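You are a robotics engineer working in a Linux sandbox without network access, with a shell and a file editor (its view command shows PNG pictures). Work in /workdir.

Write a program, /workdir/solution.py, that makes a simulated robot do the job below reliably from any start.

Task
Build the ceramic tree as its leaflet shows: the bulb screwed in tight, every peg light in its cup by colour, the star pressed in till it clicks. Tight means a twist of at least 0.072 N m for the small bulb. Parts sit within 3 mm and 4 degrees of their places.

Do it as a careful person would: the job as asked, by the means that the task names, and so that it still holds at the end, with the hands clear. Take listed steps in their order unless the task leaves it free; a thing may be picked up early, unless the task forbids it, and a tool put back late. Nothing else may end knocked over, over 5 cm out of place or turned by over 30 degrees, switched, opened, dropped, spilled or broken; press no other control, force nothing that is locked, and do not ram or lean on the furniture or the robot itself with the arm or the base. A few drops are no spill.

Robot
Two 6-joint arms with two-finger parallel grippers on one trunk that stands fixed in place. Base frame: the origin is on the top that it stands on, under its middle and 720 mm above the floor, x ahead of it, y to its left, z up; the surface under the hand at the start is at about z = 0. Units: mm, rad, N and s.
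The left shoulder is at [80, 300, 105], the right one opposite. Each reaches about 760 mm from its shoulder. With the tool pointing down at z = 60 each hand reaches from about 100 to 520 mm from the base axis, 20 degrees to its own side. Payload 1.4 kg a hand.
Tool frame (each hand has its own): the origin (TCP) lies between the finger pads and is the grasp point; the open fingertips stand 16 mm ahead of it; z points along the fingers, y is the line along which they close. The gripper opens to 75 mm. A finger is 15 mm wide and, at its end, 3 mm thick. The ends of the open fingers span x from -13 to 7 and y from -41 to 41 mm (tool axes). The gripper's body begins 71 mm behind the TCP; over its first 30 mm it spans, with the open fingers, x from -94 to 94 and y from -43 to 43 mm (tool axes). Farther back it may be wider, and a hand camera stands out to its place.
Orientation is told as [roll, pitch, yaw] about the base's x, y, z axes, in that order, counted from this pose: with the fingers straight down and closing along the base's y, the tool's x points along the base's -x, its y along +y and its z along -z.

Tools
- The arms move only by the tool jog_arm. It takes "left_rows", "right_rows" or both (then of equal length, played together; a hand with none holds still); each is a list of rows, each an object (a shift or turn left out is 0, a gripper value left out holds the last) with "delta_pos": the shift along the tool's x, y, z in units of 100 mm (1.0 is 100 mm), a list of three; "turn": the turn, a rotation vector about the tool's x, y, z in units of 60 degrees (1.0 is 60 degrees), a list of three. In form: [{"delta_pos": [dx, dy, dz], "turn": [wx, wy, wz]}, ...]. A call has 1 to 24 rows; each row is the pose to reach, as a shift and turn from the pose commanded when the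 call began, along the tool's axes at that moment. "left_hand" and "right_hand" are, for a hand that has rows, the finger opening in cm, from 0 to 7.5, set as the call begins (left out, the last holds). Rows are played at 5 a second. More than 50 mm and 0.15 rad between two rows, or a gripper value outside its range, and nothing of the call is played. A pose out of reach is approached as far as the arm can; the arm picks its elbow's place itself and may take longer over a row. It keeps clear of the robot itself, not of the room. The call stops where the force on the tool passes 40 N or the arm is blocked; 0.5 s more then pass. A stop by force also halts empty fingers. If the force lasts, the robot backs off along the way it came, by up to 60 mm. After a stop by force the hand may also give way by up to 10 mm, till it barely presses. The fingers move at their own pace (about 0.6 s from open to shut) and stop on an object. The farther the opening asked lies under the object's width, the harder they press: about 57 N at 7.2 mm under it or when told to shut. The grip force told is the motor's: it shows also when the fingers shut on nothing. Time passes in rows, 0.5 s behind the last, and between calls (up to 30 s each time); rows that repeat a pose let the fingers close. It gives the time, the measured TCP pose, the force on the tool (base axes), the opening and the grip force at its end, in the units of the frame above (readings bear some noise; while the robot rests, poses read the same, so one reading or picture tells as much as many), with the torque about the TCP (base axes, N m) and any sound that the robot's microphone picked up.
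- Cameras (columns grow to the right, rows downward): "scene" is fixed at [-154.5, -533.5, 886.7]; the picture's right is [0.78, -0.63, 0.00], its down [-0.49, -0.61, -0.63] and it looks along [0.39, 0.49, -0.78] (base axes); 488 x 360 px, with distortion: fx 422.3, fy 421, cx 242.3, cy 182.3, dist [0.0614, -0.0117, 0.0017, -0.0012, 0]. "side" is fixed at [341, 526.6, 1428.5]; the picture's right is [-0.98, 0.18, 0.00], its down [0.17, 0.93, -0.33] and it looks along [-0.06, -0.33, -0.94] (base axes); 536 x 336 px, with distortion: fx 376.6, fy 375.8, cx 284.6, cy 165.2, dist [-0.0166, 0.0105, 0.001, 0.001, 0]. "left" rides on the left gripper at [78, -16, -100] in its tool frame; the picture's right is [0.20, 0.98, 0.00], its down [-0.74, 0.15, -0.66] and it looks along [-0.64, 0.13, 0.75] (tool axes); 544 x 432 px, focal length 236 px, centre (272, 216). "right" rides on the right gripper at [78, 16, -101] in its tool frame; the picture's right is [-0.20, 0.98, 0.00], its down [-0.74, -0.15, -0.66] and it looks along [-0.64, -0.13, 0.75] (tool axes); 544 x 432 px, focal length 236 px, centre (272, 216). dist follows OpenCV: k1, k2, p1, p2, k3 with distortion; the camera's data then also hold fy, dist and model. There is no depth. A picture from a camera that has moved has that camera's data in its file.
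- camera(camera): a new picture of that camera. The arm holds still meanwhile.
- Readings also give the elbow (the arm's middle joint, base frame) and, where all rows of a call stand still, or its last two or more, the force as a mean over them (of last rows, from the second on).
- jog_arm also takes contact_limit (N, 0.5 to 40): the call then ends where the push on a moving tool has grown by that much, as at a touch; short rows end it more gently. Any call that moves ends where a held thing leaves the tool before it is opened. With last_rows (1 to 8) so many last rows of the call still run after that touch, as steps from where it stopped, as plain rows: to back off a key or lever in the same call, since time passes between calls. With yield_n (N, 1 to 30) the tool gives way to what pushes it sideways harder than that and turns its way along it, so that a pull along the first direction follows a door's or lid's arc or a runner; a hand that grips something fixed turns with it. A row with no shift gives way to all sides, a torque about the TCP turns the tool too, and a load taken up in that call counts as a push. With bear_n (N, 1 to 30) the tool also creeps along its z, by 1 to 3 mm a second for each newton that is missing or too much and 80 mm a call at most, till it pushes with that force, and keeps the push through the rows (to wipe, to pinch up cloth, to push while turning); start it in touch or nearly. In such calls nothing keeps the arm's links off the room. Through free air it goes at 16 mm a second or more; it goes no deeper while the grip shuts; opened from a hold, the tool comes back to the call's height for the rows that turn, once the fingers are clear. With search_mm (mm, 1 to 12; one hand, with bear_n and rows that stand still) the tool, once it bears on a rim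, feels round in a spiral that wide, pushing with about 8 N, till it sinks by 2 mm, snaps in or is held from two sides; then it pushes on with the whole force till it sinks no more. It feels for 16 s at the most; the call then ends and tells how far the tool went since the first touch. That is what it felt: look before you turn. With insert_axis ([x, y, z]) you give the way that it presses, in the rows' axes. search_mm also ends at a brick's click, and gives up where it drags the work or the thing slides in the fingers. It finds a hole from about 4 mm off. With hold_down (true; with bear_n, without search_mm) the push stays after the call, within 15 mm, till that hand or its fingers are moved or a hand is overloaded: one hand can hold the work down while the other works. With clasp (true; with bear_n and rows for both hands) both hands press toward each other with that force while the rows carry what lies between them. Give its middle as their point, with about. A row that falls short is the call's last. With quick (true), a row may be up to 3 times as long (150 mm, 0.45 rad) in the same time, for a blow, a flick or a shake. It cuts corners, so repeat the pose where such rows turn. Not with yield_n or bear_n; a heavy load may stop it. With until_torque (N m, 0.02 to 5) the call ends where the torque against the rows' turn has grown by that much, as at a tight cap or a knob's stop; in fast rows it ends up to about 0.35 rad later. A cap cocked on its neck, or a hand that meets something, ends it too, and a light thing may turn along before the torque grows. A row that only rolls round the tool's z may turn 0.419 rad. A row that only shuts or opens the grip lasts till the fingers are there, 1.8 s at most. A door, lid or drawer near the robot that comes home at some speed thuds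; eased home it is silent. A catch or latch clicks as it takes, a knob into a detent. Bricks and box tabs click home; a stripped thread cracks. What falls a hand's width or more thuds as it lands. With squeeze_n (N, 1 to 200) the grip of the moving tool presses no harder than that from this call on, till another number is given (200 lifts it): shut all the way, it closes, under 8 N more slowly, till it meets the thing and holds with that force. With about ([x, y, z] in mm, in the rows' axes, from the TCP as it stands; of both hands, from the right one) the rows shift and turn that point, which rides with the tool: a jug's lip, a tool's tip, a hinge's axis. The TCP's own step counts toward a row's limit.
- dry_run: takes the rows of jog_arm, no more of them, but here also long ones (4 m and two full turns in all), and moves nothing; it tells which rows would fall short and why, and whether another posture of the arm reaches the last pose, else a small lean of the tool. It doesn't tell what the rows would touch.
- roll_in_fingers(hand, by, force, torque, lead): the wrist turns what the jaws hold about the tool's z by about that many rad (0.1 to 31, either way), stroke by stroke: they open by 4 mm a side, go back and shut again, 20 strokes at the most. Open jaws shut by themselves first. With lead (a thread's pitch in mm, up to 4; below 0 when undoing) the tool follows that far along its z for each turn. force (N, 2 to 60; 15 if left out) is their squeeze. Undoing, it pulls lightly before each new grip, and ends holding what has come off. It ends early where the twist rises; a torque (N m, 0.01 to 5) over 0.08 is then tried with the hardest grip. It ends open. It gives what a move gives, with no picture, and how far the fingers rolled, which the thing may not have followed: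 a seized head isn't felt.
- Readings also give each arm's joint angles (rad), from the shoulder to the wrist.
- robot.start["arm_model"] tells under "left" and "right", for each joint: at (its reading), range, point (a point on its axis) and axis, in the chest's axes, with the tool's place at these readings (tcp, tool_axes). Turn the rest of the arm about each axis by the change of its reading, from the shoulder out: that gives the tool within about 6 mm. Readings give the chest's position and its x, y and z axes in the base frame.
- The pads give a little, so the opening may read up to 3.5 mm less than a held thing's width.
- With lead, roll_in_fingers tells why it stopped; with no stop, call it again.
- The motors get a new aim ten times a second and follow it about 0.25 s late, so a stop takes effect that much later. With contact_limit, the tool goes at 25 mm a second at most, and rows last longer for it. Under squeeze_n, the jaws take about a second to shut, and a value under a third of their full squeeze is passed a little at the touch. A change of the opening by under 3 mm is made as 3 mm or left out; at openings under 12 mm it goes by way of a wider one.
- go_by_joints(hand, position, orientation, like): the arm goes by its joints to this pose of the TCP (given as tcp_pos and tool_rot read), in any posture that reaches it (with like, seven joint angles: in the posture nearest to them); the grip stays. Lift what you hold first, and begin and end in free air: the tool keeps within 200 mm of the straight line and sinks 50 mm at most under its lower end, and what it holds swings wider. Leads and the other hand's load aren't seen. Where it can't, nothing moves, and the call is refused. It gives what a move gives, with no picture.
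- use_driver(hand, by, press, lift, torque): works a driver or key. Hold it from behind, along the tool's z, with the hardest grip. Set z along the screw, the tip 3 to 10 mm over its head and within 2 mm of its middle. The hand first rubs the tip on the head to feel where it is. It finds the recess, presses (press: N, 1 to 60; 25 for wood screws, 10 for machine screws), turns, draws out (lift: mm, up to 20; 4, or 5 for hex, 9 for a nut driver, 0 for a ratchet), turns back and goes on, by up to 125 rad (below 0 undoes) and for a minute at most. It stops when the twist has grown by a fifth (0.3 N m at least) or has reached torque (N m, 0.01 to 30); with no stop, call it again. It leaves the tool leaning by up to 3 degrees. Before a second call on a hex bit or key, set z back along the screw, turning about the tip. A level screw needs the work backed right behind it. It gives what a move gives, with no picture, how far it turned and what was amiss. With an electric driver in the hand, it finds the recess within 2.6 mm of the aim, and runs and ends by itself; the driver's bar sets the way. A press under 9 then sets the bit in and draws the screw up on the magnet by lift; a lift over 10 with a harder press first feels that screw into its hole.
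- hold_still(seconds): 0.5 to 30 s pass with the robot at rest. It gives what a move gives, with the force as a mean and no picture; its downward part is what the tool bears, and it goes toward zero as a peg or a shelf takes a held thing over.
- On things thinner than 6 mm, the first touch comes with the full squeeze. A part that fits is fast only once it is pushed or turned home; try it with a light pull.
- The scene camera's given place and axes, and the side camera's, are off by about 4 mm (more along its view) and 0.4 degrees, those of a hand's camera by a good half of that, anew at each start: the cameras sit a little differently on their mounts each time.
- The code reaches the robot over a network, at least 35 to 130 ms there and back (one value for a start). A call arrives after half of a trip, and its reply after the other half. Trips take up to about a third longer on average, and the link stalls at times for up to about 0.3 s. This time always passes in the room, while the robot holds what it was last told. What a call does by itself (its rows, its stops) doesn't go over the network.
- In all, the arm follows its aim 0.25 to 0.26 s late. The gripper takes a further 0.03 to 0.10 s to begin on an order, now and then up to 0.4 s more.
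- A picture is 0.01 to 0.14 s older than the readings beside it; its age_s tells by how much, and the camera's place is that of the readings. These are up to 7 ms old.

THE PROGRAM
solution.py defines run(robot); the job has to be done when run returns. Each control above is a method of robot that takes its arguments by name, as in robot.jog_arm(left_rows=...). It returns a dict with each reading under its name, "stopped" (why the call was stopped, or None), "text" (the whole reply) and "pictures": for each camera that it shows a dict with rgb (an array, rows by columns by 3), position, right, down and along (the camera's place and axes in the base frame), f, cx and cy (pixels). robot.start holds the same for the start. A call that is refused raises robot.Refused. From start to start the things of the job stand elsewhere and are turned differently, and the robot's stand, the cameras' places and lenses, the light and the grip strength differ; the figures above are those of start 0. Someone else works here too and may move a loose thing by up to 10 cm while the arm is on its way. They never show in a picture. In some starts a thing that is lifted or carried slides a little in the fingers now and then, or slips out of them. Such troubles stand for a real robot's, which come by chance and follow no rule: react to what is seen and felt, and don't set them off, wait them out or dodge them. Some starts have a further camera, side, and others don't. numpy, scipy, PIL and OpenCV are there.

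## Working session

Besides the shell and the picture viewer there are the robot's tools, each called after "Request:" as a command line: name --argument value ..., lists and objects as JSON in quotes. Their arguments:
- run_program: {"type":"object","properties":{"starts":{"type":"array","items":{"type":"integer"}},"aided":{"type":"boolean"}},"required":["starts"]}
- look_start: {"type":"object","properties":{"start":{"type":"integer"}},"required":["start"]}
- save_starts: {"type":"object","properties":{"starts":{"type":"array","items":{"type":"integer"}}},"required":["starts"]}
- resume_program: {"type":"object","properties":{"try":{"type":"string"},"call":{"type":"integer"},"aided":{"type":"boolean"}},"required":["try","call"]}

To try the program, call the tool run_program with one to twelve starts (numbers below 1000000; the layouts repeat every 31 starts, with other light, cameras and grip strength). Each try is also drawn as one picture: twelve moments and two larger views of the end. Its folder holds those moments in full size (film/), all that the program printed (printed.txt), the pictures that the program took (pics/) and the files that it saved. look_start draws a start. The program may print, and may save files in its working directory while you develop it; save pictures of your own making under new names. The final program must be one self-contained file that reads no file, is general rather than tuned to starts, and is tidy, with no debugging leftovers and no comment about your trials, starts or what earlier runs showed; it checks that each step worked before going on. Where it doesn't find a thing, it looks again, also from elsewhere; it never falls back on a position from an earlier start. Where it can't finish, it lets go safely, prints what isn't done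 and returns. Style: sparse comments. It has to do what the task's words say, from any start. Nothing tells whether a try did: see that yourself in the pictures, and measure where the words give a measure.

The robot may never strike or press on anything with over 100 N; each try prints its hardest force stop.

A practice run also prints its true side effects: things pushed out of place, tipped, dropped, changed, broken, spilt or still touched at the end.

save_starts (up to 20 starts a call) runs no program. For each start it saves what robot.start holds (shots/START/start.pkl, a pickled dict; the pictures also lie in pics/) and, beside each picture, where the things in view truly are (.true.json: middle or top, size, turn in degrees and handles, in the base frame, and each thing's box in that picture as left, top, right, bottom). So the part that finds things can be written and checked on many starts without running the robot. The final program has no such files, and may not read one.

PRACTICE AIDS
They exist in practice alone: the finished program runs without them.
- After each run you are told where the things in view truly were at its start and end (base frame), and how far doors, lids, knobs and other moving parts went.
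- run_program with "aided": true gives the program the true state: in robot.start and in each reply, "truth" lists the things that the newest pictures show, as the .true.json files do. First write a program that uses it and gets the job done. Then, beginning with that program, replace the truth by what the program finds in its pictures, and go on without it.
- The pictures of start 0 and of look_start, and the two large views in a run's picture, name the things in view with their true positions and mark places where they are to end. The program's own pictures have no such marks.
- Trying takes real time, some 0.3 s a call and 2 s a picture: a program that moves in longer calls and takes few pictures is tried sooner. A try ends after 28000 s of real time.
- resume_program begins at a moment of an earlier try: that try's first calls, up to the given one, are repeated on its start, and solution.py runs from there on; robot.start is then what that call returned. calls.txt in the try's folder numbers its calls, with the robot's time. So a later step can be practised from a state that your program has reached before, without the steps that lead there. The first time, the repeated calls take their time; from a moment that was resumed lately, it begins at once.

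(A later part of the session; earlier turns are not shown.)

Request:
run_program --starts '[31,32,33,36,37,39,41,43,46,47,48,49]' --aided true

```text
start 31: the program ran to its end; ended at 91 s after 52 calls; force stops 0; side effects: none; picture: runs/017_start31/film.png
truly, at the start (base frame, mm): large tree tier middle [409.0, 387.0, 43.0], turned -96.0 degrees; red peg light middle [240.0, 503.0, 6.0], turned 170.0 degrees; yellow peg light middle [321.0, -270.0, 27.0], turned -5.0 degrees; red peg light middle [270.0, 295.0, 29.0], turned -90.0 degrees; yellow peg light middle [275.0, -375.0, 29.0], turned -90.0 degrees; red peg light middle [308.0, 171.0, 27.0], turned 123.0 degrees; yellow peg light middle [332.0, -480.0, 27.0], turned 79.0 degrees; medium tree tier middle [431.0, -263.0, 41.0], turned 169.0 degrees; blue peg light middle [216.0, 258.0, 27.0], turned 78.0 degrees; blue peg light middle [275.0, -335.0, 29.0], turned -90.0 degrees; small tree tier middle [464.0, 106.0, 43.0], turned 131.0 degrees; orange peg light middle [270.0, 335.0, 29.0], turned -90.0 degrees; orange peg light middle [314.0, -320.0, 27.0], turned -72.0 degrees; orange peg light middle [275.0, -415.0, 29.0], turned -90.0 degrees; small bulb middle [393.0, -416.0, 21.0], turned 31.0 degrees; yellow star middle [435.0, -410.0, 43.0], turned -90.0 degrees
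truly, at the end (base frame, mm): large tree tier middle [409.0, 387.0, 43.0], turned -96.0 degrees; red peg light middle [240.0, 503.0, 6.0], turned 170.0 degrees; yellow peg light middle [321.0, -270.0, 27.0], turned -5.0 degrees; red peg light middle [270.0, 295.0, 29.0], turned -90.0 degrees; yellow peg light middle [275.0, -375.0, 29.0], turned -90.0 degrees; red peg light middle [308.0, 171.0, 27.0], turned 123.0 degrees; yellow peg light middle [332.0, -480.0, 27.0], turned 79.0 degrees; medium tree tier middle [431.0, -263.0, 41.0], turned 169.0 degrees; blue peg light middle [270.0, 375.0, 29.0], turned -90.0 degrees; blue peg light middle [216.0, 258.0, 27.0], turned 78.0 degrees; blue peg light middle [275.0, -335.0, 29.0], turned -90.0 degrees; small tree tier middle [464.0, 106.0, 43.0], turned 131.0 degrees; orange peg light middle [270.0, 335.0, 29.0], turned -90.0 degrees; orange peg light middle [314.0, -320.0, 27.0], turned -72.0 degrees; orange peg light middle [275.0, -415.0, 29.0], turned -90.0 degrees; small bulb middle [393.0, -416.0, 21.0], turned 31.0 degrees
calls 52 pics 22 cpu 1

start 32: the program ran to its end; ended at 95 s after 52 calls; force stops 0; side effects: none; picture: runs/017_start32/film.png
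truly, at the start (base frame, mm): large tree tier middle [459.0, 421.0, 43.0], turned 97.0 degrees; red peg light middle [281.0, 483.0, 17.0], turned -2.0 degrees; yellow peg light middle [304.0, -241.0, 27.0], turned 114.0 degrees; red peg light middle [270.0, 295.0, 29.0], turned -90.0 degrees; yellow peg light middle [321.0, -358.0, 27.0], turned -56.0 degrees; red peg light middle [230.0, 213.0, 27.0], turned 79.0 degrees; yellow peg light middle [236.0, -431.0, 27.0], turned -81.0 degrees; medium tree tier middle [432.0, -275.0, 41.0], turned 165.0 degrees; blue peg light middle [270.0, 375.0, 29.0], turned -90.0 degrees; blue peg light middle [251.0, -223.0, 27.0], turned -171.0 degrees; blue peg light middle [335.0, 254.0, 27.0], turned 30.0 degrees; blue peg light middle [275.0, -335.0, 29.0], turned -90.0 degrees; small tree tier middle [441.0, 66.0, 43.0], turned 66.0 degrees; orange peg light middle [270.0, 335.0, 29.0], turned -90.0 degrees; orange peg light middle [275.0, -295.0, 29.0], turned -90.0 degrees; orange peg light middle [309.0, -403.0, 27.0], turned -145.0 degrees
truly, at the end (base frame, mm): large tree tier middle [459.0, 421.0, 43.0], turned 97.0 degrees; red peg light middle [281.0, 483.0, 17.0], turned -2.0 degrees; yellow peg light middle [304.0, -241.0, 27.0], turned 114.0 degrees; red peg light middle [270.0, 295.0, 29.0], turned -90.0 degrees; yellow peg light middle [321.0, -358.0, 27.0], turned -56.0 degrees; red peg light middle [230.0, 213.0, 27.0], turned 79.0 degrees; yellow peg light middle [236.0, -431.0, 27.0], turned -81.0 degrees; medium tree tier middle [432.0, -275.0, 41.0], turned 165.0 degrees; blue peg light middle [270.0, 375.0, 29.0], turned -90.0 degrees; blue peg light middle [251.0, -223.0, 27.0], turned -171.0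 degrees; blue peg light middle [335.0, 254.0, 27.0], turned 30.0 degrees; blue peg light middle [275.0, -335.0, 29.0], turned -90.0 degrees; small tree tier middle [441.0, 66.0, 43.0], turned 66.0 degrees; orange peg light middle [270.0, 335.0, 29.0], turned -90.0 degrees; orange peg light middle [275.0, -295.0, 29.0], turned -90.0 degrees; orange peg light middle [309.0, -403.0, 27.0], turned -145.0 degrees
calls 52 pics 22 cpu 1

start 33: the program ran to its end; ended at 92 s after 52 calls; force stops 0; side effects: none; picture: runs/017_start33/film.png
truly, at the start (base frame, mm): large tree tier middle [466.0, 460.0, 43.0], turned -123.0 degrees; red peg light middle [270.0, 345.0, 29.0], turned -90.0 degrees; yellow peg light middle [298.0, -340.0, 27.0], turned 0.0 degrees; red peg light middle [203.0, 174.0, 27.0], turned -10.0 degrees; yellow peg light middle [302.0, -422.0, 27.0], turned 162.0 degrees; medium tree tier middle [507.0, -237.0, 41.0], turned 180.0 degrees; blue peg light middle [269.0, -119.0, 6.0], turned -150.0 degrees; blue peg light middle [242.0, 318.0, 27.0], turned 178.0 degrees; blue peg light middle [302.0, -308.0, 27.0], turned 118.0 degrees; small tree tier middle [480.0, -9.0, 33.0], turned 176.0 degrees; orange peg light middle [270.0, 385.0, 29.0], turned -90.0 degrees; orange peg light middle [339.0, -235.0, 27.0], turned -40.0 degrees; orange peg light middle [217.0, -402.0, 17.0], turned -122.0 degrees; small bulb middle [355.0, -360.0, 37.0], turned -90.0 degrees; yellow star middle [435.0, -360.0, 43.0], turned -90.0 degrees; tree work board middle [355.0, 295.0, 11.0], turned -90.0 degrees
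truly, at the end (base frame, mm): large tree tier middle [466.0, 460.0, 43.0], turned -123.0 degrees; red peg light middle [270.0, 465.0, 29.0], turned -90.0 degrees; yellow peg light middle [253.0, -195.0, 27.0], turned -35.0 degrees; red peg light middle [270.0, 345.0, 29.0], turned -90.0 degrees; yellow peg light middle [298.0, -340.0, 27.0], turned 0.0 degrees; red peg light middle [203.0, 174.0, 27.0], turned -10.0 degrees; yellow peg light middle [302.0, -422.0, 27.0], turned 162.0 degrees; medium tree tier middle [507.0, -237.0, 41.0], turned 180.0 degrees; blue peg light middle [270.0, 425.0, 29.0], turned -90.0 degrees; blue peg light middle [269.0, -119.0, 6.0], turned -150.0 degrees; blue peg light middle [242.0, 318.0, 27.0], turned 178.0 degrees; blue peg light middle [302.0, -308.0, 27.0], turned 118.0 degrees; small tree tier middle [480.0, -9.0, 33.0], turned 176.0 degrees; orange peg light middle [270.0, 385.0, 29.0], turned -90.0 degrees; orange peg light middle [217.0, -402.0, 17.0], turned -122.0 degrees; small bulb middle [355.0, -360.0, 37.0], turned -90.0 degrees
calls 52 pics 22 cpu 1

start 36: the program ran to its end; ended at 92 s after 52 calls; force stops 0; side effects: none; picture: runs/017_start36/film.png
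truly, at the start (base frame, mm): large tree tier middle [446.0, 421.0, 43.0], turned -1.0 degrees; yellow peg light middle [271.0, -374.0, 29.0], turned -89.0 degrees; medium tree tier middle [413.0, -220.0, 41.0], turned -98.0 degrees; blue peg light middle [294.0, 374.0, 27.0], turned -74.0 degrees; blue peg light middle [203.0, -200.0, 6.0], turned -40.0 degrees; blue peg light middle [307.0, -320.0, 16.0], turned 101.0 degrees; small tree tier middle [464.0, -3.0, 40.0], turned 95.0 degrees; orange peg light middle [313.0, -393.0, 27.0], turned -21.0 degrees; small bulb middle [351.0, -408.0, 37.0], turned -89.0 degrees; yellow star middle [431.0, -407.0, 43.0], turned -89.0 degrees; tree work board middle [355.0, 245.0, 11.0], turned -90.0 degrees; tree parts board middle [370.0, -338.0, 13.0], turned -89.0 degrees; tree stand middle [295.0, 87.0, 33.0], turned -90.0 degrees; tree leaflet middle [640.0, 10.0, 133.0], turned -90.0 degrees
truly, at the end (base frame, mm): large tree tier middle [446.0, 421.0, 43.0], turned -1.0 degrees; red peg light middle [255.0, 504.0, 6.0], turned -159.0 degrees; red peg light middle [270.0, 295.0, 29.0], turned -90.0 degrees; yellow peg light middle [271.0, -374.0, 29.0], turned -89.0 degrees; red peg light middle [235.0, 176.0, 27.0], turned -83.0 degrees; yellow peg light middle [307.0, -471.0, 27.0], turned 157.0 degrees; medium tree tier middle [413.0, -220.0, 41.0], turned -98.0 degrees; blue peg light middle [294.0, 374.0, 27.0], turned -74.0 degrees; blue peg light middle [203.0, -200.0, 6.0], turned -40.0 degrees; blue peg light middle [307.0, -320.0, 16.0], turned 101.0 degrees; small tree tier middle [464.0, -3.0, 40.0], turned 95.0 degrees; orange peg light middle [270.0, 335.0, 29.0], turned -90.0 degrees; orange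 peg light middle [313.0, -393.0, 27.0], turned -21.0 degrees; small bulb middle [351.0, -408.0, 37.0], turned -89.0 degrees; yellow star middle [431.0, -407.0, 43.0], turned -89.0 degrees; tree parts board middle [370.0, -338.0, 13.0], turned -89.0 degrees
calls 52 pics 22 cpu 1

start 37: the program ran to its end; ended at 92 s after 52 calls; force stops 0; side effects: none; picture: runs/017_start37/film.png
truly, at the start (base frame, mm): large tree tier middle [458.0, 423.0, 43.0], turned 163.0 degrees; red peg light middle [297.0, 508.0, 6.0], turned -135.0 degrees; yellow peg light middle [318.0, -239.0, 27.0], turned 148.0 degrees; red peg light middle [270.0, 295.0, 29.0], turned -90.0 degrees; red peg light middle [278.0, 178.0, 16.0], turned -1.0 degrees; yellow peg light middle [372.0, -481.0, 27.0], turned -70.0 degrees; medium tree tier middle [447.0, -263.0, 41.0], turned 83.0 degrees; blue peg light middle [270.0, 375.0, 29.0], turned -90.0 degrees; blue peg light middle [275.0, -335.0, 29.0], turned -90.0 degrees; small tree tier middle [432.0, 32.0, 43.0], turned 23.0 degrees; orange peg light middle [270.0, 335.0, 29.0], turned -90.0 degrees; orange peg light middle [341.0, -319.0, 27.0], turned 148.0 degrees; orange peg light middle [303.0, -401.0, 27.0], turned -80.0 degrees; small bulb middle [398.0, -434.0, 21.0], turned 174.0 degrees; yellow star middle [435.0, -410.0, 43.0], turned -90.0 degrees; tree work board middle [355.0, 245.0, 11.0], turned -90.0 degrees
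truly, at the end (base frame, mm): large tree tier middle [458.0, 423.0, 43.0], turned 163.0 degrees; red peg light middle [297.0, 508.0, 6.0], turned -135.0 degrees; yellow peg light middle [318.0, -239.0, 27.0], turned 148.0 degrees; red peg light middle [270.0, 295.0, 29.0], turned -90.0 degrees; yellow peg light middle [275.0, -375.0, 29.0], turned -90.0 degrees; red peg light middle [278.0, 178.0, 16.0], turned -1.0 degrees; yellow peg light middle [372.0, -481.0, 27.0], turned -70.0 degrees; medium tree tier middle [447.0, -263.0, 41.0], turned 83.0 degrees; blue peg light middle [270.0, 375.0, 29.0], turned -90.0 degrees; blue peg light middle [238.0, 231.0, 27.0], turned -161.0 degrees; blue peg light middle [275.0, -335.0, 29.0], turned -90.0 degrees; small tree tier middle [432.0, 32.0, 43.0], turned 23.0 degrees; orange peg light middle [270.0, 335.0, 29.0], turned -90.0 degrees; orange peg light middle [341.0, -319.0, 27.0], turned 148.0 degrees; orange peg light middle [303.0, -401.0, 27.0], turned -80.0 degrees; small bulb middle [398.0, -434.0, 21.0], turned 174.0 degrees
calls 52 pics 22 cpu 1

start 39: the program ran to its end; ended at 92 s after 52 calls; force stops 0; side effects: none; picture: runs/017_start39/film.png
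truly, at the start (base frame, mm): large tree tier middle [443.0, 413.0, 43.0], turned 127.0 degrees; red peg light middle [334.0, 240.0, 27.0], turned -167.0 degrees; yellow peg light middle [336.0, -520.0, 6.0], turned -179.0 degrees; medium tree tier middle [541.0, -330.0, 39.0], turned -86.0 degrees; small tree tier middle [411.0, 111.0, 43.0], turned -88.0 degrees; small bulb middle [355.0, -410.0, 37.0], turned -90.0 degrees; yellow star middle [435.0, -410.0, 43.0], turned -90.0 degrees; tree parts board middle [375.0, -340.0, 13.0], turned -90.0 degrees; tree work board middle [355.0, 245.0, 11.0], turned -90.0 degrees; tree stand middle [295.0, 87.0, 33.0], turned -90.0 degrees; tree leaflet middle [643.0, -6.0, 133.0], turned -91.0 degrees
truly, at the end (base frame, mm): large tree tier middle [443.0, 413.0, 43.0], turned 127.0 degrees; red peg light middle [270.0, 415.0, 29.0], turned -90.0 degrees; yellow peg light middle [275.0, -375.0, 29.0], turned -90.0 degrees; yellow peg light middle [336.0, -520.0, 6.0], turned -179.0 degrees; medium tree tier middle [541.0, -330.0, 39.0], turned -86.0 degrees; blue peg light middle [270.0, 375.0, 29.0], turned -90.0 degrees; blue peg light middle [235.0, 205.0, 27.0], turned -98.0 degrees; small tree tier middle [411.0, 111.0, 43.0], turned -88.0 degrees; orange peg light middle [270.0, 335.0, 29.0], turned -90.0 degrees; orange peg light middle [275.0, -415.0, 29.0], turned -90.0 degrees; small bulb middle [355.0, -410.0, 37.0], turned -90.0 degrees; yellow star middle [435.0, -410.0, 43.0], turned -90.0 degrees; tree parts board middle [375.0, -340.0, 13.0], turned -90.0 degrees; tree work board middle [355.0, 245.0, 11.0], turned -90.0 degrees; tree stand middle [295.0, 87.0, 33.0], turned -90.0 degrees
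calls 52 pics 22 cpu 1

start 41: the program ran to its end; ended at 91 s after 52 calls; force stops 0; side effects: none; picture: runs/017_start41/film.png
truly, at the start (base frame, mm): large tree tier middle [424.0, 386.0, 43.0], turned 84.0 degrees; yellow peg light middle [272.0, -294.0, 29.0], turned -90.0 degrees; yellow peg light middle [187.0, -401.0, 6.0], turned 90.0 degrees; medium tree tier middle [407.0, -189.0, 41.0], turned -78.0 degrees; blue peg light middle [296.0, -267.0, 27.0], turned -15.0 degrees; small tree tier middle [347.0, 61.0, 33.0], turned -102.0 degrees; orange peg light middle [235.0, -349.0, 27.0], turned 77.0 degrees; small bulb middle [319.0, -335.0, 21.0], turned 24.0 degrees; yellow star middle [432.0, -329.0, 43.0], turned -90.0 degrees; tree parts board middle [372.0, -259.0, 13.0], turned -90.0 degrees; tree work board middle [355.0, 345.0, 11.0], turned -90.0 degrees; tree stand middle [295.0, 187.0, 33.0], turned -90.0 degrees; tree leaflet middle [640.0, 110.0, 133.0], turned -90.0 degrees
truly, at the end (base frame, mm): large tree tier middle [424.0, 386.0, 43.0], turned 84.0 degrees; red peg light middle [310.0, 519.0, 27.0], turned -113.0 degrees; red peg light middle [270.0, 395.0, 29.0], turned -90.0 degrees; yellow peg light middle [272.0, -294.0, 29.0], turned -90.0 degrees; red peg light middle [275.0, 262.0, 27.0], turned 136.0 degrees; yellow peg light middle [187.0, -401.0, 6.0], turned 90.0 degrees; medium tree tier middle [407.0, -189.0, 41.0], turned -78.0 degrees; blue peg light middle [270.0, 475.0, 29.0], turned -90.0 degrees; blue peg light middle [296.0, -267.0, 27.0], turned -15.0 degrees; small tree tier middle [347.0, 61.0, 33.0], turned -102.0 degrees; orange peg light middle [270.0, 435.0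, 29.0], turned -90.0 degrees; orange peg light middle [235.0, -349.0, 27.0], turned 77.0 degrees; small bulb middle [319.0, -335.0, 21.0], turned 24.0 degrees; yellow star middle [432.0, -329.0, 43.0], turned -90.0 degrees; tree work board middle [355.0, 345.0, 11.0], turned -90.0 degrees; tree parts board middle [372.0, -259.0, 13.0], turned -90.0 degrees
calls 52 pics 22 cpu 1

start 43: the program ran to its end; ended at 93 s after 52 calls; force stops 0; side effects: none; picture: runs/017_start43/film.png
truly, at the start (base frame, mm): large tree tier middle [457.0, 425.0, 43.0], turned 99.0 degrees; red peg light middle [270.0, 415.0, 29.0], turned -90.0 degrees; yellow peg light middle [216.0, -202.0, 17.0], turned 97.0 degrees; red peg light middle [270.0, 295.0, 29.0], turned -90.0 degrees; red peg light middle [156.0, 86.0, 6.0], turned 43.0 degrees; yellow peg light middle [232.0, -431.0, 27.0], turned 173.0 degrees; medium tree tier middle [385.0, -217.0, 41.0], turned 171.0 degrees; blue peg light middle [270.0, 375.0, 29.0], turned -90.0 degrees; blue peg light middle [289.0, -145.0, 6.0], turned 179.0 degrees; blue peg light middle [275.0, -335.0, 29.0], turned -90.0 degrees; small tree tier middle [459.0, 46.0, 43.0], turned 71.0 degrees; orange peg light middle [270.0, 335.0, 29.0], turned -90.0 degrees; small bulb middle [323.0, -409.0, 21.0], turned -26.0 degrees; yellow star middle [435.0, -410.0, 43.0], turned -90.0 degrees; tree work board middle [355.0, 245.0, 11.0], turned -90.0 degrees; tree parts board middle [375.0, -340.0, 13.0], turned -90.0 degrees
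truly, at the end (base frame, mm): large tree tier middle [457.0, 425.0, 43.0], turned 99.0 degrees; red peg light middle [270.0, 415.0, 29.0], turned -90.0 degrees; yellow peg light middle [216.0, -202.0, 17.0], turned 97.0 degrees; red peg light middle [270.0, 295.0, 29.0], turned -90.0 degrees; yellow peg light middle [275.0, -375.0, 29.0], turned -90.0 degrees; yellow peg light middle [232.0, -431.0, 27.0], turned 173.0 degrees; medium tree tier middle [385.0, -217.0, 41.0], turned 171.0 degrees; blue peg light middle [270.0, 375.0, 29.0], turned -90.0 degrees; blue peg light middle [289.0, -145.0, 6.0], turned 179.0 degrees; blue peg light middle [275.0, -335.0, 29.0], turned -90.0 degrees; small tree tier middle [459.0, 46.0, 43.0], turned 71.0 degrees; orange peg light middle [270.0, 335.0, 29.0], turned -90.0 degrees; orange peg light middle [275.0, -415.0, 29.0], turned -90.0 degrees; small bulb middle [323.0, -409.0, 21.0], turned -26.0 degrees; yellow star middle [435.0, -410.0, 43.0], turned -90.0 degrees; tree parts board middle [375.0, -340.0, 13.0], turned -90.0 degrees
calls 52 pics 22 cpu 1

start 46: the program ran to its end; ended at 95 s after 52 calls; force stops 0; side effects: none; picture: runs/017_start46/film.png
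truly, at the start (base frame, mm): large tree tier middle [410.0, 350.0, 43.0], turned -78.0 degrees; yellow peg light middle [275.0, -255.0, 29.0], turned -90.0 degrees; red peg light middle [270.0, 295.0, 29.0], turned -90.0 degrees; yellow peg light middle [275.0, -375.0, 29.0], turned -90.0 degrees; red peg light middle [181.0, 125.0, 6.0], turned 89.0 degrees; yellow peg light middle [212.0, -504.0, 17.0], turned 167.0 degrees; medium tree tier middle [407.0, -232.0, 41.0], turned 54.0 degrees; blue peg light middle [275.0, -215.0, 29.0], turned -90.0 degrees; blue peg light middle [210.0, 259.0, 27.0], turned -49.0 degrees; blue peg light middle [275.0, -335.0, 29.0], turned -90.0 degrees; small tree tier middle [460.0, 155.0, 43.0], turned -78.0 degrees; orange peg light middle [270.0, 335.0, 29.0], turned -90.0 degrees; orange peg light middle [275.0, -295.0, 29.0], turned -90.0 degrees; orange peg light middle [213.0, -413.0, 17.0], turned -158.0 degrees; small bulb middle [304.0, -385.0, 21.0], turned 155.0 degrees; yellow star middle [435.0, -410.0, 43.0], turned -90.0 degrees
truly, at the end (base frame, mm): large tree tier middle [410.0, 350.0, 43.0], turned -78.0 degrees; red peg light middle [270.0, 415.0, 29.0], turned -90.0 degrees; yellow peg light middle [275.0, -255.0, 29.0], turned -90.0 degrees; red peg light middle [270.0, 295.0, 29.0], turned -90.0 degrees; yellow peg light middle [275.0, -375.0, 29.0], turned -90.0 degrees; yellow peg light middle [212.0, -504.0, 17.0], turned 167.0 degrees; medium tree tier middle [407.0, -232.0, 41.0], turned 54.0 degrees; blue peg light middle [270.0, 375.0, 29.0], turned -90.0 degrees; blue peg light middle [275.0, -215.0, 29.0], turned -90.0 degrees; blue peg light middle [210.0, 259.0, 27.0], turned -49.0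 degrees; blue peg light middle [275.0, -335.0, 29.0], turned -90.0 degrees; small tree tier middle [460.0, 155.0, 43.0], turned -78.0 degrees; orange peg light middle [270.0, 335.0, 29.0], turned -90.0 degrees; orange peg light middle [275.0, -295.0, 29.0], turned -90.0 degrees; orange peg light middle [213.0, -413.0, 17.0], turned -158.0 degrees; small bulb middle [304.0, -385.0, 21.0], turned 155.0 degrees
calls 52 pics 22 cpu 1

start 47: the program ran to its end; ended at 91 s after 52 calls; force stops 0; side effects: none; picture: runs/017_start47/film.png
truly, at the start (base frame, mm): large tree tier middle [419.0, 391.0, 43.0], turned -84.0 degrees; red peg light middle [169.0, 481.0, 17.0], turned -137.0 degrees; medium tree tier middle [368.0, -238.0, 41.0], turned 133.0 degrees; blue peg light middle [125.0, 238.0, 6.0], turned 101.0 degrees; small tree tier middle [376.0, 162.0, 43.0], turned -124.0 degrees; small bulb middle [336.0, -381.0, 21.0], turned 141.0 degrees; yellow star middle [383.0, -401.0, 43.0], turned -89.0 degrees; tree parts board middle [321.0, -332.0, 13.0], turned -89.0 degrees; tree work board middle [305.0, 245.0, 11.0], turned -90.0 degrees; tree stand middle [245.0, 87.0, 33.0], turned -90.0 degrees; tree leaflet middle [590.0, 10.0, 133.0], turned -90.0 degrees
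truly, at the end (base frame, mm): large tree tier middle [419.0, 391.0, 43.0], turned -84.0 degrees; red peg light middle [169.0, 481.0, 17.0], turned -137.0 degrees; medium tree tier middle [368.0, -238.0, 41.0], turned 133.0 degrees; blue peg light middle [125.0, 238.0, 6.0], turned 101.0 degrees; small tree tier middle [376.0, 162.0, 43.0], turned -124.0 degrees; orange peg light middle [284.0, 335.0, 27.0], turned 73.0 degrees; orange peg light middle [253.0, -411.0, 27.0], turned -19.0 degrees; small bulb middle [336.0, -381.0, 21.0], turned 141.0 degrees; yellow star middle [383.0, -401.0, 43.0], turned -89.0 degrees; tree parts board middle [321.0, -332.0, 13.0], turned -89.0 degrees; tree work board middle [305.0, 245.0, 11.0], turned -90.0 degrees; tree stand middle [245.0, 87.0, 33.0], turned -90.0 degrees
calls 52 pics 22 cpu 1

start 48: the program ran to its end; ended at 95 s after 52 calls; force stops 0; side effects: none; picture: runs/017_start48/film.png
truly, at the start (base frame, mm): large tree tier middle [439.0, 438.0, 43.0], turned 105.0 degrees; medium tree tier middle [340.0, -256.0, 41.0], turned -2.0 degrees; small tree tier middle [386.0, 42.0, 39.0], turned -30.0 degrees; orange peg light middle [292.0, 393.0, 27.0], turned 91.0 degrees; orange peg light middle [250.0, -257.0, 16.0], turned -95.0 degrees; small bulb middle [288.0, -373.0, 37.0], turned -93.0 degrees; yellow star middle [368.0, -377.0, 43.0], turned -93.0 degrees; tree work board middle [305.0, 295.0, 11.0], turned -90.0 degrees; tree parts board middle [312.0, -304.0, 13.0], turned -93.0 degrees; tree stand middle [245.0, 137.0, 33.0], turned -90.0 degrees; tree leaflet middle [590.0, 60.0, 133.0], turned -90.0 degrees
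truly, at the end (base frame, mm): large tree tier middle [439.0, 438.0, 43.0], turned 105.0 degrees; yellow peg light middle [145.0, -193.0, 6.0], turned 87.0 degrees; red peg light middle [295.0, 352.0, 27.0], turned 0.0 degrees; yellow peg light middle [180.0, -455.0, 17.0], turned 24.0 degrees; medium tree tier middle [340.0, -256.0, 41.0], turned -2.0 degrees; small tree tier middle [386.0, 42.0, 39.0], turned -30.0 degrees; orange peg light middle [292.0, 393.0, 27.0], turned 91.0 degrees; orange peg light middle [250.0, -257.0, 16.0], turned -95.0 degrees; orange peg light middle [253.0, -418.0, 27.0], turned 131.0 degrees; small bulb middle [288.0, -373.0, 37.0], turned -93.0 degrees; yellow star middle [368.0, -377.0, 43.0], turned -93.0 degrees; tree parts board middle [312.0, -304.0, 13.0], turned -93.0 degrees; tree work board middle [305.0, 295.0, 11.0], turned -90.0 degrees; tree stand middle [245.0, 137.0, 33.0], turned -90.0 degrees
calls 52 pics 22 cpu 1

start 49: the program ran to its end; ended at 97 s after 52 calls; force stops 0; side effects: none; picture: runs/017_start49/film.png
truly, at the start (base frame, mm): large tree tier middle [433.0, 440.0, 43.0], turned 14.0 degrees; yellow peg light middle [272.0, -180.0, 29.0], turned -94.0 degrees; yellow peg light middle [297.0, -314.0, 27.0], turned -5.0 degrees; red peg light middle [312.0, 238.0, 27.0], turned 3.0 degrees; yellow peg light middle [256.0, -446.0, 6.0], turned -159.0 degrees; medium tree tier middle [417.0, -196.0, 41.0], turned 44.0 degrees; blue peg light middle [239.0, -160.0, 27.0], turned 139.0 degrees; blue peg light middle [270.0, 305.0, 29.0], turned -90.0 degrees; blue peg light middle [266.0, -260.0, 29.0], turned -94.0 degrees; small tree tier middle [456.0, 89.0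, 43.0], turned -47.0 degrees; orange peg light middle [269.0, -220.0, 29.0], turned -94.0 degrees; orange peg light middle [213.0, -361.0, 27.0], turned 64.0 degrees; small bulb middle [382.0, -331.0, 21.0], turned 119.0 degrees; yellow star middle [420.0, -346.0, 43.0], turned -94.0 degrees; tree work board middle [355.0, 295.0, 11.0], turned -90.0 degrees; tree parts board middle [366.0, -272.0, 13.0], turned -94.0 degrees
truly, at the end (base frame, mm): large tree tier middle [382.0, 402.0, 43.0], turned 14.0 degrees; red peg light middle [293.0, 475.0, 27.0], turned -123.0 degrees; yellow peg light middle [272.0, -180.0, 29.0], turned -94.0 degrees; red peg light middle [270.0, 345.0, 29.0], turned -90.0 degrees; yellow peg light middle [297.0, -314.0, 27.0], turned -5.0 degrees; yellow peg light middle [256.0, -446.0, 6.0], turned -159.0 degrees; medium tree tier middle [417.0, -196.0, 41.0], turned 44.0 degrees; blue peg light middle [270.0, 425.0, 29.0], turned -90.0 degrees; blue peg light middle [239.0, -160.0, 27.0], turned 139.0 degrees; blue peg light middle [270.0, 305.0, 29.0], turned -90.0 degrees; blue peg light middle [266.0, -260.0, 29.0], turned -94.0 degrees; small tree tier middle [456.0, 89.0, 43.0], turned -47.0 degrees; orange peg light middle [270.0, 385.0, 29.0], turned -90.0 degrees; orange peg light middle [269.0, -220.0, 29.0], turned -94.0 degrees; orange peg light middle [213.0, -361.0, 27.0], turned 64.0 degrees; small bulb middle [382.0, -331.0, 21.0], turned 119.0 degrees
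calls 52 pics 22 cpu 1
```

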